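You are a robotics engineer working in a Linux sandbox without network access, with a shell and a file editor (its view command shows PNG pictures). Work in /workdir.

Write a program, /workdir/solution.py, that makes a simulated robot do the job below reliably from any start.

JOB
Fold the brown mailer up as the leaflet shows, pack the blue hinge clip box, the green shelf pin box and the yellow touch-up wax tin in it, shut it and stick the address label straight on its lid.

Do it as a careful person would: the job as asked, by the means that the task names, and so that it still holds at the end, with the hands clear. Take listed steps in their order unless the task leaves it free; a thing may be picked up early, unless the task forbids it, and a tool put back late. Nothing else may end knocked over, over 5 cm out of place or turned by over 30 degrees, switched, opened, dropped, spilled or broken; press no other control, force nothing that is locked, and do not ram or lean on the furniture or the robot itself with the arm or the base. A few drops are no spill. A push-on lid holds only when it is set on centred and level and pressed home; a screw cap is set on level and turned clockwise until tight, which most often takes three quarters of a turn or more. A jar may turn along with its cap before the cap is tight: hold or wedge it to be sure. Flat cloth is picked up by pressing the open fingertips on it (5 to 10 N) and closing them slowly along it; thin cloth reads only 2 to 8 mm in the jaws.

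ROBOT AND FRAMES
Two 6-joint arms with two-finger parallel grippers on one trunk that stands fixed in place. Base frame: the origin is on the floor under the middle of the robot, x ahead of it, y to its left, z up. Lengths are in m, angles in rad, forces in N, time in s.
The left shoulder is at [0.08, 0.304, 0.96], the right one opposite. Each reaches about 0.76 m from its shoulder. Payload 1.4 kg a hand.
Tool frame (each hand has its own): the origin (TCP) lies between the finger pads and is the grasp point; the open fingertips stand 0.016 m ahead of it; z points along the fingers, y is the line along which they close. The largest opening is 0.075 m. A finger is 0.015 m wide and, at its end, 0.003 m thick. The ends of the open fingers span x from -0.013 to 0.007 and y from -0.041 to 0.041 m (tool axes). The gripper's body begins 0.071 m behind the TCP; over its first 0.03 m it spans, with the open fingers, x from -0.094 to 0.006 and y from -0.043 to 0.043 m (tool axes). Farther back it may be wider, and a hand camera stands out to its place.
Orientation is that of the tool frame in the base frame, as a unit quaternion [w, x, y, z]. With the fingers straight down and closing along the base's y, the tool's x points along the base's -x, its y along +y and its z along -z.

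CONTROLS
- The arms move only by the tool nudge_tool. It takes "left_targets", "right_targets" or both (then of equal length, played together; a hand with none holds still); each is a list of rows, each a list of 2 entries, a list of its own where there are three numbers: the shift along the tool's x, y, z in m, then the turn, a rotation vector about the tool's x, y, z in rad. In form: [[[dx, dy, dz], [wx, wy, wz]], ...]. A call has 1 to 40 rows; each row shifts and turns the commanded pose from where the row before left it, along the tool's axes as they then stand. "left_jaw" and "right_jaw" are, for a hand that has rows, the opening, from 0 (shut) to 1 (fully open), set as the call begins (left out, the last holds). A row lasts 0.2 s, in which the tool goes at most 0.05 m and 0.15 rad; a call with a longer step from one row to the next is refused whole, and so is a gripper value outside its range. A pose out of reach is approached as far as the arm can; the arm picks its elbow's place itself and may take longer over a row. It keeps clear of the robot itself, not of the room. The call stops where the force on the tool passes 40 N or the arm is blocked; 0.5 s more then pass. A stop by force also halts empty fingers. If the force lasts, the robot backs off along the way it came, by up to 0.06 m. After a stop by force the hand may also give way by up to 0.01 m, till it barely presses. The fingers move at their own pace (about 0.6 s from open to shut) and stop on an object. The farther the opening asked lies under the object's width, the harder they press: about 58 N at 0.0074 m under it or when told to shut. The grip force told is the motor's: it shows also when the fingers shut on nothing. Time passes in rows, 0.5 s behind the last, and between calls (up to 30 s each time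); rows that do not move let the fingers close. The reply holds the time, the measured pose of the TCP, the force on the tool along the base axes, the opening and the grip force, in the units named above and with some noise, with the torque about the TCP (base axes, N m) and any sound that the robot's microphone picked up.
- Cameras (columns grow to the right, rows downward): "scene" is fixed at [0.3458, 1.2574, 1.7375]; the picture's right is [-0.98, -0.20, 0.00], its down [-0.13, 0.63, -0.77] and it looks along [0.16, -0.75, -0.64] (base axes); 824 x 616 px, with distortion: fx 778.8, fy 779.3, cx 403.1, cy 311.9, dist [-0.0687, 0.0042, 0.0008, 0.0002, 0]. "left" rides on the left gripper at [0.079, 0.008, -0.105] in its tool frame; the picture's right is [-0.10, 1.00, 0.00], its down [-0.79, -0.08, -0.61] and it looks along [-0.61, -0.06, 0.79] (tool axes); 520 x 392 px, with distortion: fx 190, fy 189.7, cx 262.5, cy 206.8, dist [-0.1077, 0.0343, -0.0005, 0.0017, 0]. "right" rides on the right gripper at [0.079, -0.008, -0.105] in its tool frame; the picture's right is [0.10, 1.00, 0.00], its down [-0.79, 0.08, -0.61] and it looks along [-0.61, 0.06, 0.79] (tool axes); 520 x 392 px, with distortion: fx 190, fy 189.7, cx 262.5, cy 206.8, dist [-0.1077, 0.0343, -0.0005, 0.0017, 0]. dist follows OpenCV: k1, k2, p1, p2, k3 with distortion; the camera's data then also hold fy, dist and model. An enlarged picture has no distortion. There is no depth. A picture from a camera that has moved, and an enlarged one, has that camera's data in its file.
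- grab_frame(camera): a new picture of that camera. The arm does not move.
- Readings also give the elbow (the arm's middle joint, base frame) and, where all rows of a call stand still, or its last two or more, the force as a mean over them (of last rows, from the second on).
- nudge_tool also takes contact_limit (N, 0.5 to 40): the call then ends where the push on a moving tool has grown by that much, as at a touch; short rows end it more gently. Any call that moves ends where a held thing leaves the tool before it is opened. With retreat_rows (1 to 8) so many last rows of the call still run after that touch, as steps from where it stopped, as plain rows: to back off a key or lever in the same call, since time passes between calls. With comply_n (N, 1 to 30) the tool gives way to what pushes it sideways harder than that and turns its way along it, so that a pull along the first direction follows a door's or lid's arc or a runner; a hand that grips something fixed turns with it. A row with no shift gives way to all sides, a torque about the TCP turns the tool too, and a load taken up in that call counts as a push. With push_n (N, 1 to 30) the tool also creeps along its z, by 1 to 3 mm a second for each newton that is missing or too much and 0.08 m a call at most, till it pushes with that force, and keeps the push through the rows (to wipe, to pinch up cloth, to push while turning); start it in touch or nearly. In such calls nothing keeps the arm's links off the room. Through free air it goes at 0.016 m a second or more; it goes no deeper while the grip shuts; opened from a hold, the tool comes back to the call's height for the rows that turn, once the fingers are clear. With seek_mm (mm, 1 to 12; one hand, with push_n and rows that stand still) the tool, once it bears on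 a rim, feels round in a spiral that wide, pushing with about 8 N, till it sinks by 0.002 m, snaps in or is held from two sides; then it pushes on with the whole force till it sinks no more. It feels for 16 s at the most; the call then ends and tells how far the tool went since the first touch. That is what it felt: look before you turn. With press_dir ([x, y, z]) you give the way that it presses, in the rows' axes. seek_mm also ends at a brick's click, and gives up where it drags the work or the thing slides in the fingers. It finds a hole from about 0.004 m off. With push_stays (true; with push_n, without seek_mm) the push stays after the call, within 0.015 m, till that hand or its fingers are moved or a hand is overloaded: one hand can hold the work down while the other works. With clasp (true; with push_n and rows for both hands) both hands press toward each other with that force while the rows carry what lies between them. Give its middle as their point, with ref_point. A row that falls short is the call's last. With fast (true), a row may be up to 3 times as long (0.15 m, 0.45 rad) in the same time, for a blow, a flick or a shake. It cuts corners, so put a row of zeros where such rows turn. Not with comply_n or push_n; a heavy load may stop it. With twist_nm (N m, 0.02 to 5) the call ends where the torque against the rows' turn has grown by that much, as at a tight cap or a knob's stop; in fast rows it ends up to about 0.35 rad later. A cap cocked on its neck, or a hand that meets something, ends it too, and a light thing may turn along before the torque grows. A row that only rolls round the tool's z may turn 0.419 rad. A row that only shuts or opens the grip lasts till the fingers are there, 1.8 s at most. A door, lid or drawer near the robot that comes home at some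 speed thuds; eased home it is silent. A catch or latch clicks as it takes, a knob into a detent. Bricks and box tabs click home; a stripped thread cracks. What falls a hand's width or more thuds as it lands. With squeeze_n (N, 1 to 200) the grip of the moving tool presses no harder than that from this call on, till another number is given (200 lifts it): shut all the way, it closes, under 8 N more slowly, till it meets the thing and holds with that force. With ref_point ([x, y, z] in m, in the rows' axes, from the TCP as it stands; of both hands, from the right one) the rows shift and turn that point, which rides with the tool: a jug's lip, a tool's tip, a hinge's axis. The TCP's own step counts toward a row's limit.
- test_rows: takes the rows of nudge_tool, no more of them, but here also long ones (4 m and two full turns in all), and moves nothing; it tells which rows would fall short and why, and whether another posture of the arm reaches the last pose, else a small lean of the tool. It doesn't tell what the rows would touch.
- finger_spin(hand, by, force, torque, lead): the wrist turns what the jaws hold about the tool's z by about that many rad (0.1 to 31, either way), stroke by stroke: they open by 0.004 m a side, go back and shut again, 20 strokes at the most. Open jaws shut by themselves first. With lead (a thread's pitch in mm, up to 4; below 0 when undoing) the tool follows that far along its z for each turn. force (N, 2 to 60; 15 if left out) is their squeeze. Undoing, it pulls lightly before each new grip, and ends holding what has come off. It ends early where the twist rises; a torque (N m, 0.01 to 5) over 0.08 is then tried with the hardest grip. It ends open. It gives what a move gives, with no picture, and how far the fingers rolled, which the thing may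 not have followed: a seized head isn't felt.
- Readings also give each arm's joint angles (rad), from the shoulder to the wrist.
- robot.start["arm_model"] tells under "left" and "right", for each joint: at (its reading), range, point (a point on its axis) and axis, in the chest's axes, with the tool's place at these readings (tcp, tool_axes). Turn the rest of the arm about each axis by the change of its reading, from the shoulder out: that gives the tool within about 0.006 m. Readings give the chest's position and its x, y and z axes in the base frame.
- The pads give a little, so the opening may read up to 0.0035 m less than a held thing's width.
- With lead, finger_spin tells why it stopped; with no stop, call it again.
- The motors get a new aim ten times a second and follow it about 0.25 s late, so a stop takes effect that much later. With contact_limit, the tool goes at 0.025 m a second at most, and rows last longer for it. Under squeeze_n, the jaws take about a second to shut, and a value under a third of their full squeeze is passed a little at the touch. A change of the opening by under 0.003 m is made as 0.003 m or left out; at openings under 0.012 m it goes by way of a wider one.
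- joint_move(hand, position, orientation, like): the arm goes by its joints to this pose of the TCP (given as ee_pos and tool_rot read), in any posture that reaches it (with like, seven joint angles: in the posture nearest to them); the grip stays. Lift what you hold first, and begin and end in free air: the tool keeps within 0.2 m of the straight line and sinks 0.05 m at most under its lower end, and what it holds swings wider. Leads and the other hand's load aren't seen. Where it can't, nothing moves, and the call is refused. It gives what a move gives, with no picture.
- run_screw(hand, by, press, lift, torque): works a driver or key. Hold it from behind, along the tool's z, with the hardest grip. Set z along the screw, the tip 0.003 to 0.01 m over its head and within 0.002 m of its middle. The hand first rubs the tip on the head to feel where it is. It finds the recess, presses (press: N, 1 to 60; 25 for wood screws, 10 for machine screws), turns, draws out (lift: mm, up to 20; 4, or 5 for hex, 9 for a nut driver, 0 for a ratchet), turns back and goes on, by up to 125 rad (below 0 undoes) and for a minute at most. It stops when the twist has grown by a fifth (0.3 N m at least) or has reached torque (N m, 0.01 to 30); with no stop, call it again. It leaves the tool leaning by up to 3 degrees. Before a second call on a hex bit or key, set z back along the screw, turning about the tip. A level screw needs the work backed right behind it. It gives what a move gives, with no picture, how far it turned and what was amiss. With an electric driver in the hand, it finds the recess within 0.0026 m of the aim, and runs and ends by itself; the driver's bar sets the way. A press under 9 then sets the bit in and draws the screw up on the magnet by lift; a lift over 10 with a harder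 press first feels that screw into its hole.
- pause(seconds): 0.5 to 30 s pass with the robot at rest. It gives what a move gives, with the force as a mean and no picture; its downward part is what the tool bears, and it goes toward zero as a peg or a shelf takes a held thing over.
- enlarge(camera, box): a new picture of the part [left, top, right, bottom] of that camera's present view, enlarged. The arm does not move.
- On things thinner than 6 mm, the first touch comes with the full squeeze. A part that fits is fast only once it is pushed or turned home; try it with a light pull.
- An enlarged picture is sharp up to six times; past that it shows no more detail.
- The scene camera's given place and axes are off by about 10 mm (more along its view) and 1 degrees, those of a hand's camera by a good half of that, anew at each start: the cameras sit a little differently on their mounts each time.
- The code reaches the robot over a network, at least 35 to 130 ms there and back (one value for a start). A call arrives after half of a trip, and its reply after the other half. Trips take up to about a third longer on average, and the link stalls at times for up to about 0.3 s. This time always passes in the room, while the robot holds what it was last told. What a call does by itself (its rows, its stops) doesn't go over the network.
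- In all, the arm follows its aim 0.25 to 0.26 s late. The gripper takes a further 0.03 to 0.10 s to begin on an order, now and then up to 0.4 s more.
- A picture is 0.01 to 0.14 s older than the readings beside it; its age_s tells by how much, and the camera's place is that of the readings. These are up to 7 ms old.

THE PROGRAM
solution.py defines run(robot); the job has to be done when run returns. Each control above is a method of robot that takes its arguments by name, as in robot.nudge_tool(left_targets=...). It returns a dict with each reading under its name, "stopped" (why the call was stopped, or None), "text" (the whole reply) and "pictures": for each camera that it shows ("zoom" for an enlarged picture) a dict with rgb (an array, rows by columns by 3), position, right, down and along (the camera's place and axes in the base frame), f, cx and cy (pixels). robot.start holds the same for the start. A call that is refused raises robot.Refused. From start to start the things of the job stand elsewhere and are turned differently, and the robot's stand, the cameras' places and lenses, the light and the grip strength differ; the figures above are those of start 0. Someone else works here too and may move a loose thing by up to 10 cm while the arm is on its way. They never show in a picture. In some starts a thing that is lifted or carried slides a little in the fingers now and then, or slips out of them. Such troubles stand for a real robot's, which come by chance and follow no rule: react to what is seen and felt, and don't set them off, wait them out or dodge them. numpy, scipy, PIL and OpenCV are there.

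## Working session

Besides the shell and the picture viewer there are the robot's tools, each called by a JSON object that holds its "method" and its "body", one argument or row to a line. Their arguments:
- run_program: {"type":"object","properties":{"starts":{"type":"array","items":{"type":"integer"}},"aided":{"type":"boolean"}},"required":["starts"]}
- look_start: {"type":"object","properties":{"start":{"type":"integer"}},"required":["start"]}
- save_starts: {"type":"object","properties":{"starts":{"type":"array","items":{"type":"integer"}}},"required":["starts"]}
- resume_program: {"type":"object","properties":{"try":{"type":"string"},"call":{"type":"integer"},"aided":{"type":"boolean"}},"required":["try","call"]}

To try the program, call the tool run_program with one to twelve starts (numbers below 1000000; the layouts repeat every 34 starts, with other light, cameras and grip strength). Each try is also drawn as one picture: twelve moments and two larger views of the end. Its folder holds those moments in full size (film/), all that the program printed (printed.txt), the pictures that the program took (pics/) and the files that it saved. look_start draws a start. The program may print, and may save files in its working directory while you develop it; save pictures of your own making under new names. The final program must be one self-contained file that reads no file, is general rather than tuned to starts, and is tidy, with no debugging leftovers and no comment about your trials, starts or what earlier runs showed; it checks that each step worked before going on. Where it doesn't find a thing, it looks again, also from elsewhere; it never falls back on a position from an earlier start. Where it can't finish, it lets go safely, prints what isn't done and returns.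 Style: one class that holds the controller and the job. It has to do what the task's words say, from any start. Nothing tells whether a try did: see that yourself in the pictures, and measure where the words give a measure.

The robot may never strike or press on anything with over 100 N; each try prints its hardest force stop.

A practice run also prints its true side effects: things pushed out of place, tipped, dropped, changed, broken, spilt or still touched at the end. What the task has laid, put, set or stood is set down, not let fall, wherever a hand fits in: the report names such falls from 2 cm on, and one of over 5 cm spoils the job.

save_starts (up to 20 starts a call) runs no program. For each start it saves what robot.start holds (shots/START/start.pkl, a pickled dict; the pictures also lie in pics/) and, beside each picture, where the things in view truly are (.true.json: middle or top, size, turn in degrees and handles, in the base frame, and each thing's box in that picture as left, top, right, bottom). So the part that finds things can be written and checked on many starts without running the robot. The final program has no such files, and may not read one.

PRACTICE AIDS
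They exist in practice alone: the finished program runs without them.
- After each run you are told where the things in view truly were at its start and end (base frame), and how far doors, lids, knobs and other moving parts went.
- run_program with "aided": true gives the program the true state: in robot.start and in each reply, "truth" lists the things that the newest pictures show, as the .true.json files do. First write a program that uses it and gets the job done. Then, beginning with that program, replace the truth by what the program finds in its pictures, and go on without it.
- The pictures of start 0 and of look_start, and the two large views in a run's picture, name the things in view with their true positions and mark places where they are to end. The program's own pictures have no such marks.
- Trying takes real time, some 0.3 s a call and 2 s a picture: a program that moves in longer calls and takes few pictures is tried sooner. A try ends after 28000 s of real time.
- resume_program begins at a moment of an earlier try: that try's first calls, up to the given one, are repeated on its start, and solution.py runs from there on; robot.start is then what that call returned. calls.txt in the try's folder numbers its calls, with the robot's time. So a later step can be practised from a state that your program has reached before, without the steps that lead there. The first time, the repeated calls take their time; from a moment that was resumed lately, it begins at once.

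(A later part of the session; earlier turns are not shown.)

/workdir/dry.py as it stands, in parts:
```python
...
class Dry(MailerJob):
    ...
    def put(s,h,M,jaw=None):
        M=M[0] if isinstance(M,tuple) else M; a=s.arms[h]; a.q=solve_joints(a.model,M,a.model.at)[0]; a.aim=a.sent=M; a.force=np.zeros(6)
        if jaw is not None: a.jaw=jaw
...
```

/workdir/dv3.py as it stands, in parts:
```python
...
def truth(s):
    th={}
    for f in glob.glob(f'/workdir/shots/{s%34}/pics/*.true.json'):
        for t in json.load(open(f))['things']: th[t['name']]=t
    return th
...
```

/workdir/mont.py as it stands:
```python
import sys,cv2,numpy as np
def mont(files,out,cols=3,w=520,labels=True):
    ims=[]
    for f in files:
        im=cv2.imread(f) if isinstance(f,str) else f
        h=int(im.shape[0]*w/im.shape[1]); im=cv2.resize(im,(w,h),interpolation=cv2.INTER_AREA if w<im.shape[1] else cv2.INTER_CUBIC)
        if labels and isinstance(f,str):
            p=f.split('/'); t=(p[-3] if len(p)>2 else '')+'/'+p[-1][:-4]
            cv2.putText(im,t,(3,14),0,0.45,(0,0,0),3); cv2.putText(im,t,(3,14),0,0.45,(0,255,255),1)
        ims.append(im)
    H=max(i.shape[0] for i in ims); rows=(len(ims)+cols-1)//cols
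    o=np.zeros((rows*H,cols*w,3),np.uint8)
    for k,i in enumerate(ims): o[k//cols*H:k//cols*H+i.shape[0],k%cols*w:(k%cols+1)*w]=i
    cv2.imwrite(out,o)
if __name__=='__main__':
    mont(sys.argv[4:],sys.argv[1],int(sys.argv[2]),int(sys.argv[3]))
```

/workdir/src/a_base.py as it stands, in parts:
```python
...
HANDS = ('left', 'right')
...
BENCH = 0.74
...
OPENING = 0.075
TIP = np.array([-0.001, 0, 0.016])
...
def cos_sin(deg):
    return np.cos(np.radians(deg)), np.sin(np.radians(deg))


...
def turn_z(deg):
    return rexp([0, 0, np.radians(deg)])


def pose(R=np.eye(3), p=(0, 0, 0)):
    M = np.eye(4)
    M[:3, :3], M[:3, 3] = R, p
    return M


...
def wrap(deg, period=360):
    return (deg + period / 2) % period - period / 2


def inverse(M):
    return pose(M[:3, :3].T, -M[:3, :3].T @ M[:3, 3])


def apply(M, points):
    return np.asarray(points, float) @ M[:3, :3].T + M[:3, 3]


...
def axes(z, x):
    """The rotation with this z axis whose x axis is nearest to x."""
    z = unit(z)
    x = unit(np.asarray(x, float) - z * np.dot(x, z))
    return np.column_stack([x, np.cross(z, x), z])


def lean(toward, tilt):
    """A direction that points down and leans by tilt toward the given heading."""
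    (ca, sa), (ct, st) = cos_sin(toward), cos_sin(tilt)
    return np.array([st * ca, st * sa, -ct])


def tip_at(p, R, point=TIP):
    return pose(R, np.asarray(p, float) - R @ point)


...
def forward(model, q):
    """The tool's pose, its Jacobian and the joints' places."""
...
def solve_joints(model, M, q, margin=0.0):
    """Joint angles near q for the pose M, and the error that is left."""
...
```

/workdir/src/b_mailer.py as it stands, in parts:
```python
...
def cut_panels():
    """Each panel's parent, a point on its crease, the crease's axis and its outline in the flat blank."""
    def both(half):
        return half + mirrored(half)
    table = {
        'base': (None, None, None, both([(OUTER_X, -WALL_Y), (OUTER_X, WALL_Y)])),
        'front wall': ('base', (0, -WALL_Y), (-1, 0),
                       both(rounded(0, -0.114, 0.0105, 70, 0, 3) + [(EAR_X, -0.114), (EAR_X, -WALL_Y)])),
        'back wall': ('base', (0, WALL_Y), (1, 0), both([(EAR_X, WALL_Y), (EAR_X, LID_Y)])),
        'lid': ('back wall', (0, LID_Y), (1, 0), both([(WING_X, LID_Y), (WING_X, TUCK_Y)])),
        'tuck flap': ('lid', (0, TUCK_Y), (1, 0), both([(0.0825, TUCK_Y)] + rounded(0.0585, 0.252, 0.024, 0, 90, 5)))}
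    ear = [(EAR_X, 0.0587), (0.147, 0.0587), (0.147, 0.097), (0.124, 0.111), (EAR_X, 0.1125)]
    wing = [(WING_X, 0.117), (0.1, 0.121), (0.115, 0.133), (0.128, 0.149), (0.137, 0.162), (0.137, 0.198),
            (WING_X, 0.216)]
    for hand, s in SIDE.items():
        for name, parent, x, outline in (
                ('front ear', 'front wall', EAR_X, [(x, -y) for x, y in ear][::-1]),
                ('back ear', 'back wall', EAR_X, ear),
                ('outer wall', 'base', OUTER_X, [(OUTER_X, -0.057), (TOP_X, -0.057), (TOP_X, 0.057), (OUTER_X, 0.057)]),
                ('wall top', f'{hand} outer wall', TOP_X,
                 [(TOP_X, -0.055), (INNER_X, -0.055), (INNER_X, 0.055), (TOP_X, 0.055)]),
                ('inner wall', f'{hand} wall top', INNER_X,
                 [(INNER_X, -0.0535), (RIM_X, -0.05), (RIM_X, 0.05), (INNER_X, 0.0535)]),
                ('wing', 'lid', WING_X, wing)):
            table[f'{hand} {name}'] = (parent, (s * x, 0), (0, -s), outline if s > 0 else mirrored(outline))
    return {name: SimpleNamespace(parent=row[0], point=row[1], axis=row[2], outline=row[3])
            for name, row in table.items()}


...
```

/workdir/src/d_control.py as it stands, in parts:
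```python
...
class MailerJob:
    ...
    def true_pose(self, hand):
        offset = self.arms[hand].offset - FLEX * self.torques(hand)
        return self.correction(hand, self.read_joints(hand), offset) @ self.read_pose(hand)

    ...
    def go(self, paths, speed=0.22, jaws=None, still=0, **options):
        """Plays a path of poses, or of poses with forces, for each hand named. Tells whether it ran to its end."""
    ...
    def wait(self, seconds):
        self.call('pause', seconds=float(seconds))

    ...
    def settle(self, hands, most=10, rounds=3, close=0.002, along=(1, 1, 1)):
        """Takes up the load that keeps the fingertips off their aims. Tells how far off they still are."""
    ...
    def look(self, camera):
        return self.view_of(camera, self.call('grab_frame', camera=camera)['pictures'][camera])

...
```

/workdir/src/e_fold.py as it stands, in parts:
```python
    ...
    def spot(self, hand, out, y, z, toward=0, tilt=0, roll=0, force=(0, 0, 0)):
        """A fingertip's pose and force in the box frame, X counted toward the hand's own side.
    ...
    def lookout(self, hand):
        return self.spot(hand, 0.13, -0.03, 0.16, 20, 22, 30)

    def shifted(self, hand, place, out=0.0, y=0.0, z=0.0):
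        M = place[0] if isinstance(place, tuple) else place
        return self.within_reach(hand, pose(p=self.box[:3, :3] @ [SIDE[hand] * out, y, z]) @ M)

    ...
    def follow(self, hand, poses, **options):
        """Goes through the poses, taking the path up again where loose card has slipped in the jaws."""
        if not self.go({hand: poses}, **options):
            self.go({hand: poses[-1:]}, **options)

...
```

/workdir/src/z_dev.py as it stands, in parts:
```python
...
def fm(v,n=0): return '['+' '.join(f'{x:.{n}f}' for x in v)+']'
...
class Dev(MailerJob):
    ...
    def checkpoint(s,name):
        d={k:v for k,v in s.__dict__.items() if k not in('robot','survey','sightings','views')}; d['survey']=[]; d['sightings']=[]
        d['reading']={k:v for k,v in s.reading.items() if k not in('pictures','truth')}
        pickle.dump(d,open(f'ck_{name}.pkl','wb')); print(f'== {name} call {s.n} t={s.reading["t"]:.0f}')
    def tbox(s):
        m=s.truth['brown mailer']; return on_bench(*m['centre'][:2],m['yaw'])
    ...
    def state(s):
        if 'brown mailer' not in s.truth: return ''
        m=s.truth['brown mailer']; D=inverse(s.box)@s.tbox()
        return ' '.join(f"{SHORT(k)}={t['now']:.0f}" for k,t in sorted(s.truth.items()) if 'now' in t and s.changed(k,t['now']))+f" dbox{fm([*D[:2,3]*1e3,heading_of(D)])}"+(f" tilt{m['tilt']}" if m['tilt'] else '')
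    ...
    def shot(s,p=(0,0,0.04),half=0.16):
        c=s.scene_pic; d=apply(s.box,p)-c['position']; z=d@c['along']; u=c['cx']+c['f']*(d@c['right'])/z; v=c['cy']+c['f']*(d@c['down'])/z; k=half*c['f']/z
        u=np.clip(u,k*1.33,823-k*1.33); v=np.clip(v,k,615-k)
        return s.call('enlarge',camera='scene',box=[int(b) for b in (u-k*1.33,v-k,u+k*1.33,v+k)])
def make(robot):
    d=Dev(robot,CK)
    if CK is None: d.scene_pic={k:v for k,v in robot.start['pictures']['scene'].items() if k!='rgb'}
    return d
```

{"method": "resume_program", "body": {
  "try": "068_start32",
  "call": 398,
  "aided": true
}}

```text
start 32: the program ran to its end; ended at 790 s after 21 calls; force stops 0; side effects: none; picture: runs/072_start32/film.png
truly, at the start (base frame, m): brown mailer middle [0.418, -0.009, 0.741], turned -96.0 degrees; blue hinge clip box middle [0.505, 0.387, 0.749], turned 174.0 degrees; brown mailer inside top [0.422, -0.01, 0.743], turned -96.0 degrees; green shelf pin box middle [0.487, 0.286, 0.748], turned 15.0 degrees; yellow touch-up wax tin middle [0.572, 0.26, 0.748], turned -102.0 degrees; address label middle [0.525, -0.321, 0.815], turned -111.0 degrees; brown mailer left front ear middle [0.347, 0.118, 0.741], turned to -0.0 degrees (shut 90.0, open 0.0); brown mailer left inner wall middle [0.438, 0.183, 0.741], turned to 0.0 degrees (shut 90.0, open 0.0); brown mailer left wall top middle [0.434, 0.151, 0.741], turned to 0.0 degrees (shut 90.0, open 0.0); brown mailer right inner wall middle [0.399, -0.202, 0.741], turned to 0.0 degrees (shut 90.0, open 0.0); brown mailer left outer wall middle [0.431, 0.118, 0.741], turned to -0.0 degrees (shut 90.0, open 0.0); label feeder middle [0.565, -0.336, 0.777], turned -111.0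 degrees; brown mailer right wall top middle [0.403, -0.17, 0.741], turned to 0.0 degrees (shut 90.0, open 0.0); brown mailer right front ear middle [0.323, -0.12, 0.741], turned to -0.0 degrees (shut 90.0, open 0.0); brown mailer front wall middle [0.334, -0.001, 0.741], turned to 0.0 degrees (shut 90.0, open 0.0); brown mailer left back ear middle [0.513, 0.101, 0.741], turned to 0.0 degrees (shut 90.0, open 0.0)
truly, at the end (base frame, m): blue hinge clip box middle [0.505, 0.387, 0.749], turned 174.0 degrees; green shelf pin box middle [0.448, 0.25, 0.748], turned -6.0 degrees; yellow touch-up wax tin middle [0.572, 0.26, 0.748], turned -102.0 degrees; address label middle [0.525, -0.32, 0.815], turned -111.0 degrees; brown mailer left wall top middle [0.4, 0.156, 0.801], turned to 79.7 degrees (shut 90.0, open 0.0); label feeder middle [0.565, -0.336, 0.777], turned -111.0 degrees; brown mailer left outer wall middle [0.4, 0.159, 0.771], turned to 89.6 degrees (shut 90.0, open 0.0); brown mailer left inner wall middle [0.4, 0.152, 0.773], turned to 99.5 degrees (shut 90.0, open 0.0); brown mailer lid middle [0.405, 0.061, 0.798], turned to 91.5 degrees (shut 90.0, open 0.0); brown mailer front wall middle [0.349, 0.058, 0.771], turned to 89.4 degrees (shut 90.0, open 0.0); brown mailer right outer wall middle [0.409, -0.038, 0.771], turned to 89.6 degrees (shut 90.0, open 0.0); brown mailer right wall top middle [0.409, -0.034, 0.801], turned to 80.2 degrees (shut 90.0, open 0.0); brown mailer right inner wall middle [0.409, -0.031, 0.773], turned to 99.0 degrees (shut 90.0, open 0.0); leaflet middle [0.817, 0.316, 0.873], turned -90.0 degrees
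truly, parts that move: brown mailer left front ear turns from 90 (shut) to 0 (open) degrees: -0 at the start, -0 to -0 on the way, -0 at the end; brown mailer left inner wall turns from 90 (shut) to 0 (open) degrees: 0 at the start, 0 to 99.5 on the way, 99.5 at the end; brown mailer left wall top turns from 90 (shut) to 0 (open) degrees: 0 at the start, 0 to 79.7 on the way, 79.7 at the end; brown mailer right inner wall turns from 90 (shut) to 0 (open) degrees: 0 at the start, 0 to 99 on the way, 99 at the end; brown mailer left outer wall turns from 90 (shut) to 0 (open) degrees: -0 at the start, -0 to 89.6 on the way, 89.6 at the end; brown mailer right wall top turns from 90 (shut) to 0 (open) degrees: 0 at the start, 0 to 80.2 on the way, 80.2 at the end; brown mailer right front ear turns from 90 (shut) to 0 (open) degrees: -0 at the start, -0 to -0 on the way, -0 at the end; brown mailer front wall turns from 90 (shut) to 0 (open) degrees: 0 at the start, 0 to 90.2 on the way, 89.4 at the end
401 wedged r tip[28 24 155] err[3 1 5] F[-1 2 -8] lid=14 tf=114 dbox[-3 2 0]
402 moved r tip[29 -5 123] err[4 5 1] F[-0 1 -5] lid=33 tf=122 dbox[-3 2 0]
403 moved r tip[30 -13 105] err[5 9 3] F[0 1 -3] lid=46 tf=126 dbox[-3 3 0]
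404 moved r tip[30 -11 89] err[5 16 9] F[0 -0 -1] lid=56 dbox[-4 8 0]
405 over r tip[25 -22 83] err[0 4 4] F[0 -1 -2] lid=67 tf=109 dbox[-7 9 -1]
406 in r tip[24 -32 83] err[-1 6 4] F[-0 -1 -3] tf=104 dbox[-7 6 -1]
407 down r tip[28 -46 60] err[3 -3 1] F[-1 1 -16] lw=89 lid=91 tf=88 dbox[-3 -3 -2]
411 peek   dbox[-3 -2 -2]
413 track 0.56 n609  |  dbox[-4 1 1]
== shut call 413 t=777
{'name': 'address label', 'centre': [0.525, -0.32, 0.815], 'size': [0.06, 0.08, 0.0], 'yaw': -111.0, 'tilt': 0, 'foot_top_z': [0.815, 0.816], 'n': 413} {'name': 'label feeder', 'centre': [0.565, -0.336, 0.777], 'size': [0.12, 0.118, 0.075], 'yaw': -111.0, 'tilt': 0, 'foot_top_z': [0.74, 0.815], 'n': 413}
   IK 418 right [0.006 0.149] [0.34 0.21 2.61 -0.33 2.05 -2.06]
```

```bash
cd /workdir && R=runs/072_start32; python3 mont.py v/a.png 3 660 $(ls $R/p4*_right.png | tail -3); python3 -c "
import cv2,numpy as np
a=cv2.imread('v/a.png'); b=cv2.imread('v/b.png'); cv2.imwrite('v/a.png',np.vstack([a,b]))"
```

```text
(no output)
```

View /workdir/v/a.png

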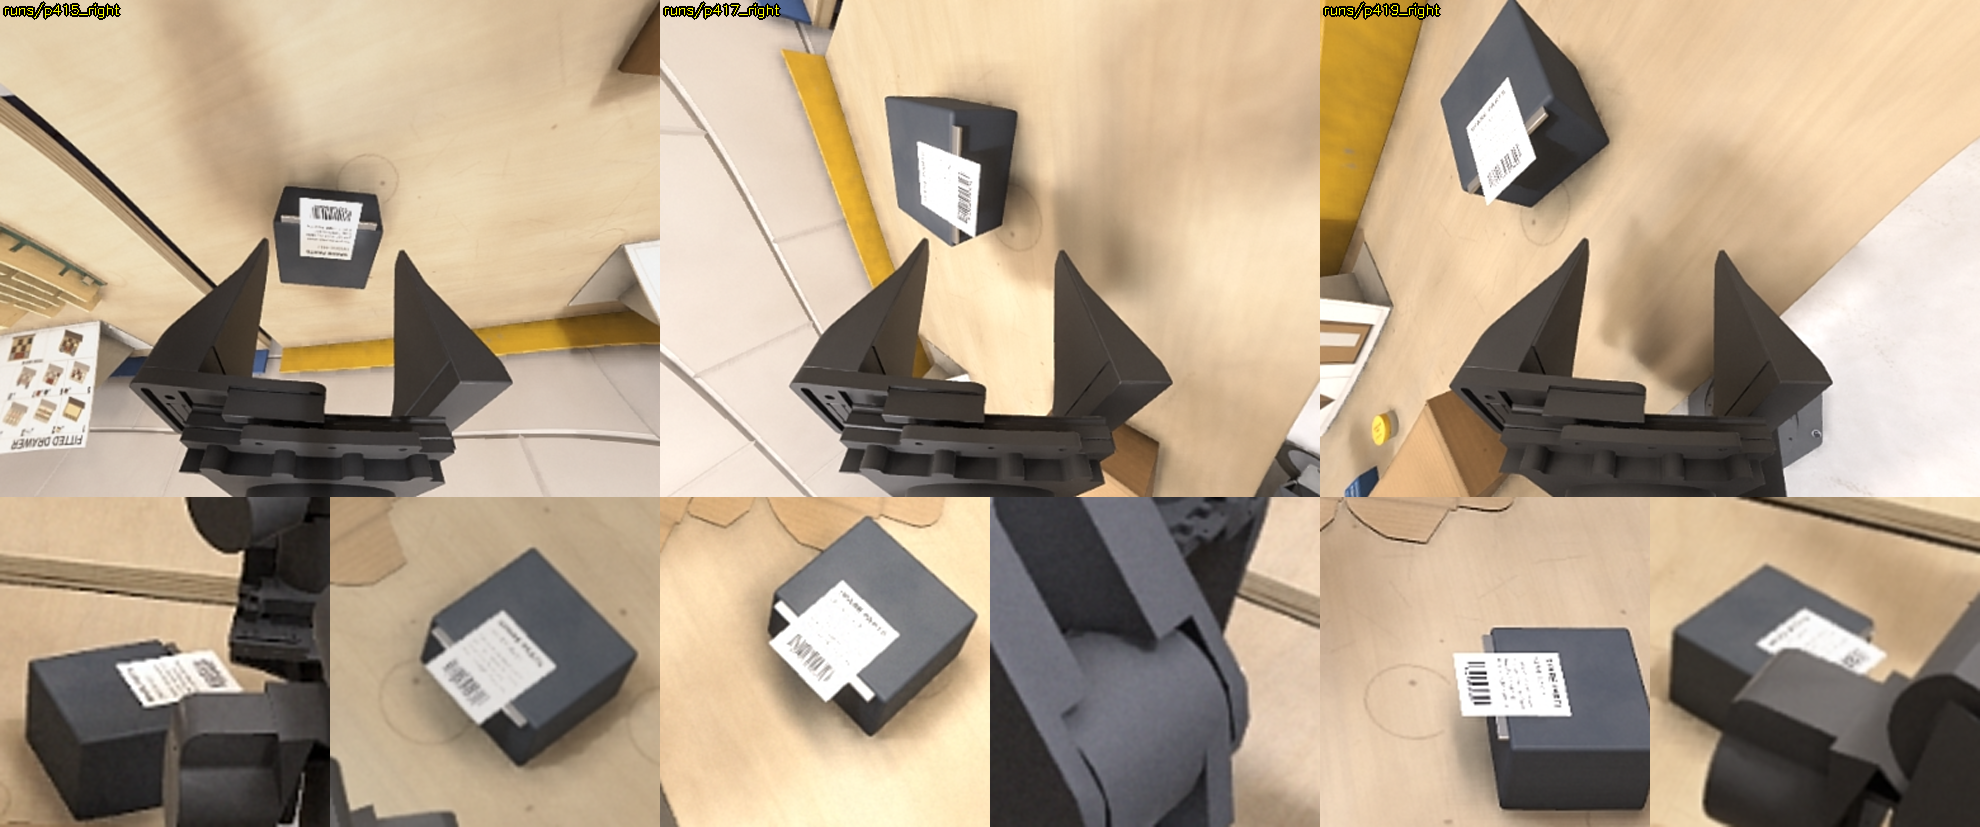

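```bash
cd /workdir && cat clr.py | head -50; cat > t2.py <<'E'
exec(open('/workdir/dry.py').read())
exec(open('/workdir/dv3.py').read().split("np.set_print")[1].split('\n',1)[1])
import json,glob
D=Dry(); m=D.arms['right'].model
def ok(M,m=m):
    best=-9
    for q0 in (m.at,np.array([0,0.3,1.8,0,1.2,0]),np.array([0,0.3,2.0,0,1.2,1.5]),np.array([0,0.3,2.0,0,1.2,-1.5])):
        q,e=solve_joints(m,M,q0,0.04)
        if e>0.002 or q[2]<0.5: continue
        W=forward(m,q)[2]
        c=min(np.hypot(max(p[0]-0.12,0),max(p[2]-0.836,0))-r for p,r in((W[3],0.098),(W[4],0.104),(apply(M,[0.087,0,-0.118]),0.06),(apply(M,[-0.09,0,-0.08]),0.1)))
        best=max(best,c)
    return best>0.008
print(np.degrees(m.limits).round())
for s in range(34):
    t=truth(s)['address label']; L=pose(turn_z(t['yaw']),t['centre']); row=[]
    for cam in (1,-1):
        for az in (-40,-20,0,20,40):
            good=[tl for tl in range(20,91,5) if ok(L@tip_at([0,-0.024,0],axes(lean(90+az,tl),turn_z(az)@[cam,0,0])))]
            row.append(f'{good[0]}-{good[-1]}' if good else '  -  ')
        row.append('|')
    print(f"{s:2d} {t['centre'][0]:.2f} {t['centre'][1]:.2f} {t['yaw']:5.0f} ",' '.join(row))
E
python3 t2.py
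```

```text
# offline clearance / reach checker
import glob,pickle,types
for _f in sorted(glob.glob('/workdir/src/[a-x]_*.py')): pass
exec(''.join(open(f).read() for f in sorted(glob.glob('/workdir/src/[a-x]_*.py'))))
np.set_printoptions(precision=3,suppress=True,linewidth=200)
from scipy.spatial import cKDTree
def fm(v,n=0): return '['+' '.join(f'{x:.{n}f}' for x in v)+']'
def job(x=0.40,y=0.0,h=-90):
    st=pickle.load(open('/workdir/shots/32/start.pkl','rb'))
    j=MailerJob(types.SimpleNamespace(start=st)); j.box=on_bench(x,y,h); return j
def _box(x0,x1,y0,y1,z0,z1,s=0.004):
    g=np.stack(np.meshgrid(*[np.linspace(a,b,max(2,int((b-a)/s)+1)) for a,b in((x0,x1),(y0,y1),(z0,z1))],indexing='ij'),-1)
    m=np.ones(g.shape[:3],bool); m[1:-1,1:-1,1:-1]=False; return g[m]
def _finger():
    P=[]
    for z in np.arange(0.016,-0.06,-0.002):
        x0=np.interp(-z,[-0.014,0.028,0.04,0.045],[-0.007,-0.05,-0.07,-0.092]); t=np.interp(-z,[-0.016,0.01,0.02,0.04],[0.0025,0.007,0.013,0.025])
        for x in np.linspace(x0,0.006,max(4,int((0.006-x0)/0.003))):
            for y in np.linspace(0,t,2+int(t/0.004)): P.append((x,y,z))
    return np.array(P)
FING=_finger(); a=np.linspace(0,6.28,36)
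PARTS=dict(palm=_box(-0.094,0.007,-0.045,0.045,-0.1,-0.06),motor=np.array([(-0.044+0.03*np.cos(t),0.03*np.sin(t),z) for t in a for z in np.arange(-0.22,-0.1,0.005)]),
           cam=np.r_[_box(0.074,0.1,-0.02,0.02,-0.131,-0.1),_box(0.0,0.08,-0.012,0.012,-0.135,-0.12)])
def cloud(M,jaw):
    w=jaw*0.0375; F=FING+[0,w,0]; tip=F[:,2]>0.002
    c=dict(tipP=F[tip],tipM=F[tip]*[1,-1,1],finP=F[~tip],finM=F[~tip]*[1,-1,1],**PARTS); return {k:apply(M,v) for k,v in c.items()}
def panel_dist(P,fr,hull):
    p=apply(inverse(fr),P); d=np.roll(hull,-1,0)-hull; d/=np.linalg.norm(d,axis=1)[:,None]
    out=np.maximum(0,-(d[:,0]*(p[:,None,1]-hull[:,1])-d[:,1]*(p[:,None,0]-hull[:,0])).min(1))
    return np.hypot(out,p[:,2]-CARD/2).min()-CARD/2
SH=lambda k:''.join(w[0] for w in k.split()) if ' ' in k else k
def clear(j,hand,M,jaw,ang,thr=0.004,other=None,q0=None):
    F=np.zeros(3)
    if isinstance(M,tuple): M,F=M
    c=cloud(inverse(j.box)@M,jaw); fr=panel_frames(ang); o=[]
    for k,P in c.items():
        if P[:,2].min()<thr+0.003: o.append(f'{k}-bench:{P[:,2].min()*1e3:.0f}')
        for n,h in zip(NAMES,HULLS):
            d=panel_dist(P,fr[n],h)
            if d<thr and abs(fr[n][2,2])<0.9999: o.append(f'{k}-{SH(n)}:{d*1e3:.0f}')
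    if other is not None:
        A=np.vstack(list(c.values())); B=np.vstack(list(cloud(inverse(j.box)@(other[0][0] if isinstance(other[0],tuple) else other[0]),other[1]).values())); o.append(f'other:{cKDTree(A).query(B)[0].min()*1e3:.0f}')
    arm=j.arms[hand]; q,e=solve_joints(arm.model,M,arm.q); 
    if e>1e-3:
        q2,e2=solve_joints(arm.model,M,arm.model.at)
        if e2<e: q,e=q2,e2; o.append('JUMP')
    arm.q=q; lim=arm.model.limits; mg=np.minimum(q-lim[:,0],lim[:,1]-q); W=forward(arm.model,q)[2]
    qc=q+forward(arm.model,q)[1].T@np.r_[F,np.cross(M[:3,:3]@TIP,F)]*(1/STIFFNESS+FLEX); Mc,_,Wc=forward(arm.model,qc); mg=np.minimum(mg,np.minimum(qc-lim[:,0],lim[:,1]-qc))
    bd={k:np.hypot(max(p[0]-0.12,0),max(p[2]-0.836,0))-r for k,p,r in(('w3',Wc[3],0.098),('w4',Wc[4],0.104),('cam',apply(Mc,[0.087,0,-0.118]),0.06),('palm',apply(Mc,[-0.09,0,-0.08]),0.1))}; kb=min(bd,key=bd.get)
    if bd[kb]<0.03: o.append(f'BODY-{kb}:{bd[kb]*1e3:.0f}')
[[-148.  173.]
 [ -88.  118.]
 [   2.  175.]
 [ -88.   88.]
 [   2.  178.]
 [-118.  118.]]
 0 0.42 -0.21   -62  20-70 20-60 20-60   -     -   | 20-60 20-60 20-65 20-75 20-85 |
 1 0.34 -0.27   -97  20-60 20-60 20-45 20-35 20-35 |   -     -   20-35 20-40 20-60 |
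 2 0.47 -0.23   -59  20-70 20-65 20-65   -     -   | 20-65 20-65 20-75 20-85 20-85 |
 3 0.35 -0.30   -70  20-55 20-40 20-40   -     -   | 20-40 20-40 20-65 20-65 20-80 |
 4 0.46 -0.36  -104  20-85 20-75 20-65 20-65 70-70 |   -   20-65 20-65 20-70 20-80 |
 5 0.65 -0.30   -87  25-90 20-85 20-85 20-85 70-85 | 65-85 20-80 20-85 20-90 30-90 |
 6 0.37 -0.25  -123  20-70 20-85 20-75 20-65 20-50 | 75-80   -     -   20-45 20-45 |
 7 0.40 -0.24   -56  20-65 20-50 20-55   -   85-85 | 20-50 20-60 20-70 20-85 20-85 |
 8 0.49 -0.32   -54  20-65 20-65 75-75   -     -   | 20-65 20-75 20-80 20-85 20-70 |
 9 0.51 -0.14  -121  20-25 20-75 20-90 20-80 20-75 |   -     -   85-85 60-75 20-70 |
10 0.40 -0.23   -90  20-85 20-70 20-60 20-50 20-55 |   -     -   20-50 20-60 20-75 |
11 0.47 -0.22   -92  20-85 20-80 20-70 20-65 20-65 | 85-85 65-70 20-65 20-65 20-75 |
12 0.36 -0.33   -72  20-50 20-40 20-40   -     -   | 20-40 20-45 20-65 20-65 20-80 |
13 0.45 -0.31   -73  20-70 20-60 20-60   -     -   | 20-60 20-60 20-70 20-80 20-85 |
14 0.41 -0.24  -106  20-85 20-85 20-70 20-60 20-55 | 85-85   -   20-60 20-55 20-65 |
15 0.38 -0.26  -101  20-85 20-75 20-65 20-45 20-45 |   -     -   20-45 20-45 20-65 |
16 0.36 -0.29   -74  20-65 20-45 20-40   -     -   | 20-40 20-40 20-50 20-65 20-75 |
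17 0.33 -0.25   -93  20-55 20-55 20-45 20-35 20-30 |   -     -   20-35 20-40 20-55 |
18 0.51 -0.23   -55  20-70 20-70 20-70 80-80   -   | 20-70 20-70 20-80 20-85 20-85 |
19 0.33 -0.19  -128  20-60 20-60 20-55 20-55 20-55 |   -     -     -     -   20-40 |
20 0.48 -0.26   -71  20-75 20-65 20-65 65-70 85-85 | 20-65 20-65 20-70 20-80 20-85 |
21 0.37 -0.34   -74  20-55 20-45 20-45   -     -   | 20-40 20-50 20-65 20-80 20-85 |
22 0.37 -0.20  -114  20-70 20-85 20-75 20-65 20-50 | 75-80   -     -   20-50 20-50 |
23 0.45 -0.23  -106  20-85 20-85 20-75 20-65 20-60 |   -     -   20-65 20-60 20-65 |
24 0.51 -0.36   -82  20-75 20-70 20-65 65-75 85-85 | 20-70 20-65 20-70 20-80 20-85 |
25 0.53 -0.27   -99  20-85 20-80 20-75 20-70 20-70 | 85-85 60-75 20-70 20-70 20-80 |
26 0.63 -0.22   -94  30-90 20-90 20-85 20-80 20-85 | 80-90 50-85 20-80 20-85 20-90 |
27 0.41 -0.39   -55  20-60 65-65   -   85-85   -   | 20-65 20-70 20-85 20-80 20-60 |
28 0.40 -0.40   -64  20-60 20-60   -     -     -   | 20-60 20-65 20-75 20-85 20-70 |
29 0.52 -0.34   -60  20-70 20-70 70-75   -     -   | 20-70 20-75 20-80 20-85 20-70 |
30 0.37 -0.32  -106  20-85 20-70 20-55 20-40 20-45 |   -     -   20-40 20-50 20-65 |
31 0.48 -0.26   -56  20-70 20-65 50-70   -     -   | 20-65 20-70 20-75 20-85 20-80 |
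32 0.53 -0.32  -111  20-90 20-85 20-75 20-70 20-70 |   -   70-75 20-70 20-70 20-75 |
33 0.47 -0.17   -63  20-75 20-70 20-65 55-70   -   | 45-70 20-65 20-70 20-80 20-85 |
```

```bash
cd /workdir && cat > e1.py <<'E'
def run(robot):
    d=make(robot); h='right'
    t=d.truth['address label']; L=pose(turn_z(t['yaw']),t['centre'])
    def lab(tag):
        t=d.truth['address label']; M=d.true_pose(h); print(d.n,tag,'label',t['centre'],t['yaw'],t['tilt'],t['size'],t['foot_top_z'],'in tool',fm(apply(inverse(M),t['centre'])*1e3),'w',d.reading['right_gripper_width'],'tipL',fm(apply(inverse(L)@M,TIP)*1e3),'feeder',d.truth['label feeder']['centre'])
    def at(y,z,tilt=50): return L@tip_at([0,y,z],axes(lean(90,tilt),[1,0,0]))
    def zoom():
        d.shot(apply(inverse(d.box),apply(d.arms[h].aim,TIP+[0,0,0.02])),0.09)
    d.go({h:[at(-0.08,0.1)],'left':[d.spot('left',0.25,-0.03,0.2,0,10,0)]},jaws={h:0.35}); d.go({h:[at(-0.055,0)]},still=1); d.settle([h],3); d.look(h); lab('before')
    d.go({h:[at(-0.027,0)]},speed=0.05,still=1); d.look(h); lab('around')
    d.go({},jaws={h:0},still=6,squeeze_n=20); d.look(h); zoom(); lab('shut')
    d.follow(h,[at(-0.027,0.02),at(-0.015,0.045)],speed=0.04,still=1); d.look(h); zoom(); lab('peel1')
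    d.follow(h,[at(-0.01,0.07),at(-0.03,0.11)],speed=0.04,still=2); d.look(h); zoom(); lab('peel2')
    d.checkpoint('held')
    d.go({h:[d.box@tip_at([0.02,-0.03,0.17],axes(lean(90,50),[1,0,0]))],'left':[d.spot('left',0.13,0.0,0.12,0,45,0)]},speed=0.12,still=2); d.look(h); d.look('left'); lab('over')
    d.checkpoint('over')
E
./mk e1.py 72 shut
```

```text
resume 072_start32 call 413
```

{"method": "resume_program", "body": {
  "try": "072_start32",
  "call": 413,
  "aided": true
}}

```text
start 32: the program ran to its end; ended at 800 s after 20 calls; force stops 0; side effects: sp label is still touched; picture: runs/073_start32/film.png
truly, at the start (base frame, m): brown mailer middle [0.418, -0.009, 0.741], turned -96.0 degrees; blue hinge clip box middle [0.505, 0.387, 0.749], turned 174.0 degrees; brown mailer inside top [0.422, -0.01, 0.743], turned -96.0 degrees; green shelf pin box middle [0.487, 0.286, 0.748], turned 15.0 degrees; yellow touch-up wax tin middle [0.572, 0.26, 0.748], turned -102.0 degrees; address label middle [0.525, -0.321, 0.815], turned -111.0 degrees; brown mailer left front ear middle [0.347, 0.118, 0.741], turned to -0.0 degrees (shut 90.0, open 0.0); brown mailer left inner wall middle [0.438, 0.183, 0.741], turned to 0.0 degrees (shut 90.0, open 0.0); brown mailer left wall top middle [0.434, 0.151, 0.741], turned to 0.0 degrees (shut 90.0, open 0.0); brown mailer right inner wall middle [0.399, -0.202, 0.741], turned to 0.0 degrees (shut 90.0, open 0.0); brown mailer left outer wall middle [0.431, 0.118, 0.741], turned to -0.0 degrees (shut 90.0, open 0.0); label feeder middle [0.565, -0.336, 0.777], turned -111.0 degrees; brown mailer right wall top middle [0.403, -0.17, 0.741], turned to 0.0 degrees (shut 90.0, open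 0.0); brown mailer right front ear middle [0.323, -0.12, 0.741], turned to -0.0 degrees (shut 90.0, open 0.0); brown mailer front wall middle [0.334, -0.001, 0.741], turned to 0.0 degrees (shut 90.0, open 0.0); brown mailer left back ear middle [0.513, 0.101, 0.741], turned to 0.0 degrees (shut 90.0, open 0.0)
truly, at the end (base frame, m): brown mailer middle [0.405, 0.061, 0.741], turned -87.0 degrees; blue hinge clip box middle [0.505, 0.387, 0.749], turned 174.0 degrees; green shelf pin box middle [0.448, 0.25, 0.748], turned -6.0 degrees; yellow touch-up wax tin middle [0.572, 0.26, 0.748], turned -102.0 degrees; address label middle [0.393, 0.034, 0.885], turned -88.0 degrees; brown mailer left wall top middle [0.4, 0.156, 0.801], turned to 79.7 degrees (shut 90.0, open 0.0); brown mailer left outer wall middle [0.4, 0.159, 0.771], turned to 89.6 degrees (shut 90.0, open 0.0); brown mailer left lid wing middle [0.402, 0.148, 0.777], turned to 89.0 degrees (shut 90.0, open 0.0); brown mailer left inner wall middle [0.4, 0.152, 0.773], turned to 99.5 degrees (shut 90.0, open 0.0); brown mailer lid middle [0.405, 0.061, 0.798], turned to 91.5 degrees (shut 90.0, open 0.0); brown mailer right wall top middle [0.409, -0.034, 0.801], turned to 80.2 degrees (shut 90.0, open 0.0); brown mailer front wall middle [0.349, 0.058, 0.771], turned to 89.4 degrees (shut 90.0, open 0.0); brown mailer tuck flap middle [0.352, 0.058, 0.77], turned to 88.0 degrees (shut 90.0, open 0.0); brown mailer right lid wing middle [0.41, -0.025, 0.777], turned to 93.0 degrees (shut 90.0, open 0.0); brown mailer right front ear middle [0.378, -0.036, 0.77], turned to 89.5 degrees (shut 90.0, open 0.0); brown mailer right inner wall middle [0.409, -0.031, 0.773], turned to 99.0 degrees (shut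 90.0, open 0.0)
truly, parts that move: brown mailer left front ear turns from 90 (shut) to 0 (open) degrees: -0 at the start, -0 to -0 on the way, -0 at the end; brown mailer left inner wall turns from 90 (shut) to 0 (open) degrees: 0 at the start, 0 to 99.5 on the way, 99.5 at the end; brown mailer left wall top turns from 90 (shut) to 0 (open) degrees: 0 at the start, 0 to 79.7 on the way, 79.7 at the end; brown mailer right inner wall turns from 90 (shut) to 0 (open) degrees: 0 at the start, 0 to 99 on the way, 99 at the end; brown mailer left outer wall turns from 90 (shut) to 0 (open) degrees: -0 at the start, -0 to 89.6 on the way, 89.6 at the end; brown mailer right wall top turns from 90 (shut) to 0 (open) degrees: 0 at the start, 0 to 80.2 on the way, 80.2 at the end; brown mailer right front ear turns from 90 (shut) to 0 (open) degrees: -0 at the start, -0 to 89.5 on the way, 89.5 at the end; brown mailer front wall turns from 90 (shut) to 0 (open) degrees: 0 at the start, 0 to 90.2 on the way, 89.4 at the end
419 before label [0.525, -0.32, 0.815] -111.0 0 [0.06, 0.08, 0.0] [0.815, 0.816] in tool [-1 -37 57] w 0.0265 tipL [0 -55 -2] feeder [0.565, -0.336, 0.777]
421 around label [0.525, -0.32, 0.815] -111.0 0 [0.06, 0.08, 0.0] [0.815, 0.816] in tool [-4 -22 36] w 0.0265 tipL [3 -29 -4] feeder [0.565, -0.336, 0.777]
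424 shut label [0.536, -0.32, 0.824] -111.0 0 [0.06, 0.08, 0.0] [0.815, 0.832] in tool [-3 -17 40] w 0.0003 tipL [-2 -19 10] feeder [0.565, -0.336, 0.777]
427 peel1 label [0.532, -0.323, 0.84] -110.0 38 [0.06, 0.08, 0.0] [0.815, 0.865] in tool [-3 -3 45] w 0.0003 tipL [2 -16 42] feeder [0.565, -0.336, 0.777]
430 peel2 label [0.515, -0.319, 0.904] -111.0 45 [0.06, 0.08, 0.0] [0.875, 0.932] in tool [-0 1 44] w 0.0003 tipL [2 -30 108] feeder [0.565, -0.336, 0.777]
== held call 430 t=795
433 over label [0.393, 0.034, 0.885] -88.0 45 [0.06, 0.08, 0.0] [0.857, 0.914] in tool [-0 5 45] w 0.0003 tipL [-277 -267 93] feeder [0.565, -0.336, 0.777]
== over call 433 t=800
```

```bash
cd /workdir && R=runs/073_start32; python3 mont.py v/a.png 4 480 $(ls $R/p4*.png)
```

```text
(no output)
```

View /workdir/v/a.png

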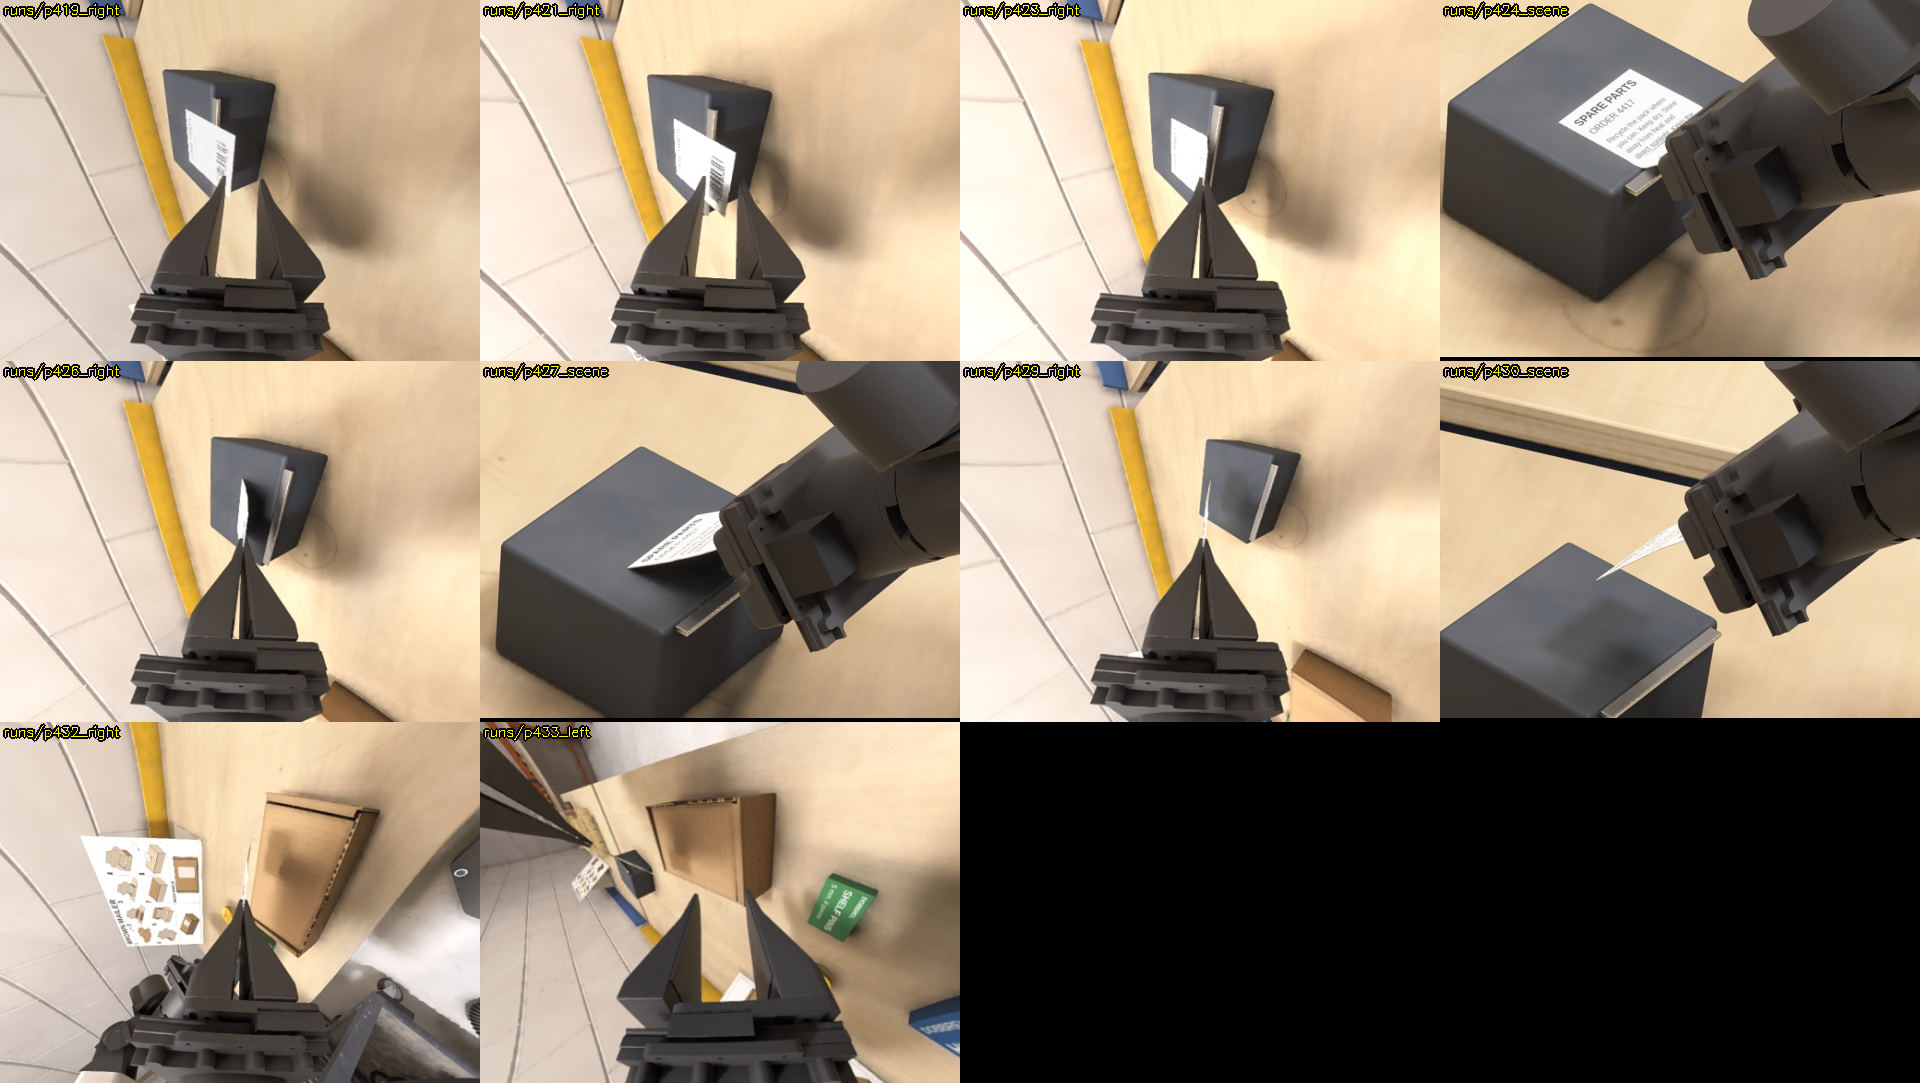

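```bash
cd /workdir && cat > src/h_label.py <<'E'

    # ------------------------------------------------------------ labelling

    def lay_label(self, tilt, camera):
        """Sets the label's far end on the lid, lowers the rest, and lets go while the left hand holds it down."""
        def at(slope, reach=0.066, up=0.0):
            c, s = cos_sin(slope)
            return self.box @ tip_at([LABEL_X, 0.04 - reach * c, LID_Z + reach * s + up], axes(lean(90, tilt), [camera, 0, 0]))

        def finger(z, push=0):
            return self.spot('left', -LABEL_X, 0.022, LID_Z + z, 0, 25, 90, (0, 0, -push))
        droop = 96 - tilt
        self.go({'right': [at(droop, 0.068, 0.015)]}, speed=0.12, still=1)
        self.settle(['right'], 2, 2, 0.0015)
        self.lab('above')
        self.go({'right': [at(droop, 0.068, -0.002)]}, speed=0.03, still=1)
        self.lab('touch')
        self.follow('right', [at(slope) for slope in np.linspace(droop, 8, 5)[1:]], speed=0.03, still=1)
        self.lab('laid')
        self.go({'left': [finger(0.06), finger(0.015)]}, jaws={'left': 0})
        self.go({'left': [finger(0.002), finger(0.002, 8)]}, speed=0.04, still=2)
        self.lab('held')
        self.go({}, jaws={'right': 0.16}, still=2, squeeze_n=200)
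        self.lab('open')
        self.follow('right', [self.shifted('right', at(8), 0, -0.02, 0.002), self.shifted('right', at(8), 0, -0.04, 0.03)], speed=0.03, still=1)
        self.lab('off')
        self.go({'right': [self.shifted('right', at(8), 0.05, -0.03, 0.1), self.lookout('right')]})
        self.go({'left': [finger(0.002), finger(0.03)]}, speed=0.06)

    def rub_label(self):
        """Presses the label on with the left hand's fingertips, row by row."""
        for opening, rows in ((0.014, (0.03, 0.01, -0.01, -0.03)), (0.044, (-0.031, -0.01, 0.01, 0.031))):
            path = [self.spot('left', -LABEL_X, y, LID_Z + z, 90, 0, 0, (0, 0, -push))
                    for y in rows for z, push in ((0.014, 0), (0, 0), (0, 9), (0, 9), (0, 0), (0.014, 0))]
            self.go({'left': path[:1]}, jaws={'left': opening / OPENING})
            self.go({'left': path}, speed=0.07)
            self.lab('dabbed')
        self.go({'left': [self.shifted('left', path[-1], z=0.05), self.lookout('left')]}, still=1)
E
sed -i 's/^WALL_SPAN, LID_SPAN = .*/&\nLID_Z, LABEL_X = 0.0605, 0.02/' src/b_mailer.py
cat >> src/z_dev.py <<'E'
def lab(d,tag):
    t=d.truth['address label']; B=inverse(d.tbox()); print(d.n,tag,'label',fm(apply(B,t['centre'])*1e3),f"yaw{wrap(t['yaw']-d.truth['brown mailer']['yaw']):.0f} tilt{t['tilt']}",fm((np.array(t['foot_top_z'])-BENCH)*1e3),*[h[0]+fm(apply(B@d.true_pose(h),TIP)*1e3) for h in HANDS],d.state())
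Dev.lab=lab
E
cat > t1.py <<'E'
exec(open('/workdir/dry.py').read())
Dry.lab=lambda *a:None
A={f'{h} {k}':v for h in HANDS for k,v in (('outer wall',90),('wall top',81),('inner wall',99),('front ear',90),('back ear',90),('wing',90))}
A.update({'front wall':89,'back wall':90,'tuck flap':88,'lid':91})
for b,cam in(((0.407,0.062,-87),1),((0.42,0.0,-70),-1)):
  D=Dry(*b,A,quiet=True); print(b)
  D.put('left',D.spot('left',0.13,0.0,0.12,0,45,0)); D.put('right',D.box@tip_at([0.02,-0.03,0.17],axes(lean(90,50),[cam,0,0])),0)
  D.lay_label(50,cam); D.rub_label()
E
python3 t1.py | sed -E 's/ [lr]tip-(lid|tf):-?[0-9]+//g'
cat > e1.py <<'E'
def run(robot):
    d=make(robot); d.go({'left':[d.spot('left',0.13,0.02,0.14,0,25,90)]})
    lab0=Dev.lab
    def lab2(s,tag): s.look('left' if tag in('above','touch','laid') else 'right'); lab0(s,tag)
    Dev.lab=lab2
    d.lay_label(50,1); d.lab('x'); d.rub_label(); d.look('left'); d.wait(5); d.lab('end')
E
./mk e1.py 73 over
```

```text
(0.407, 0.062, -87)
 5 rows6 l[20 22 63] CMD:-6
 6 rows3 r[20 -25 70] CMD:-10
 7 rows11 r[20 -65 100] CMD:-9
 8 rows13 r[130 -30 160] CMD:3
 9 rows5 l[20 22 90]
10 rows12 l[20 30 75] CMD:2
11 rows43 l[20 -30 75]
13 rows43 l[20 31 75]
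(0.42, 0.0, -70)
 5 rows6 l[20 22 63] CMD:2
 6 rows3 r[20 -25 70] CMD:-3
 7 rows11 r[20 -65 100] CMD:-5
 8 rows17 r[130 -30 160]
 9 rows5 l[20 22 90]
11 rows43 l[20 -30 75]
13 rows43 l[20 31 75]
resume 073_start32 call 433
```

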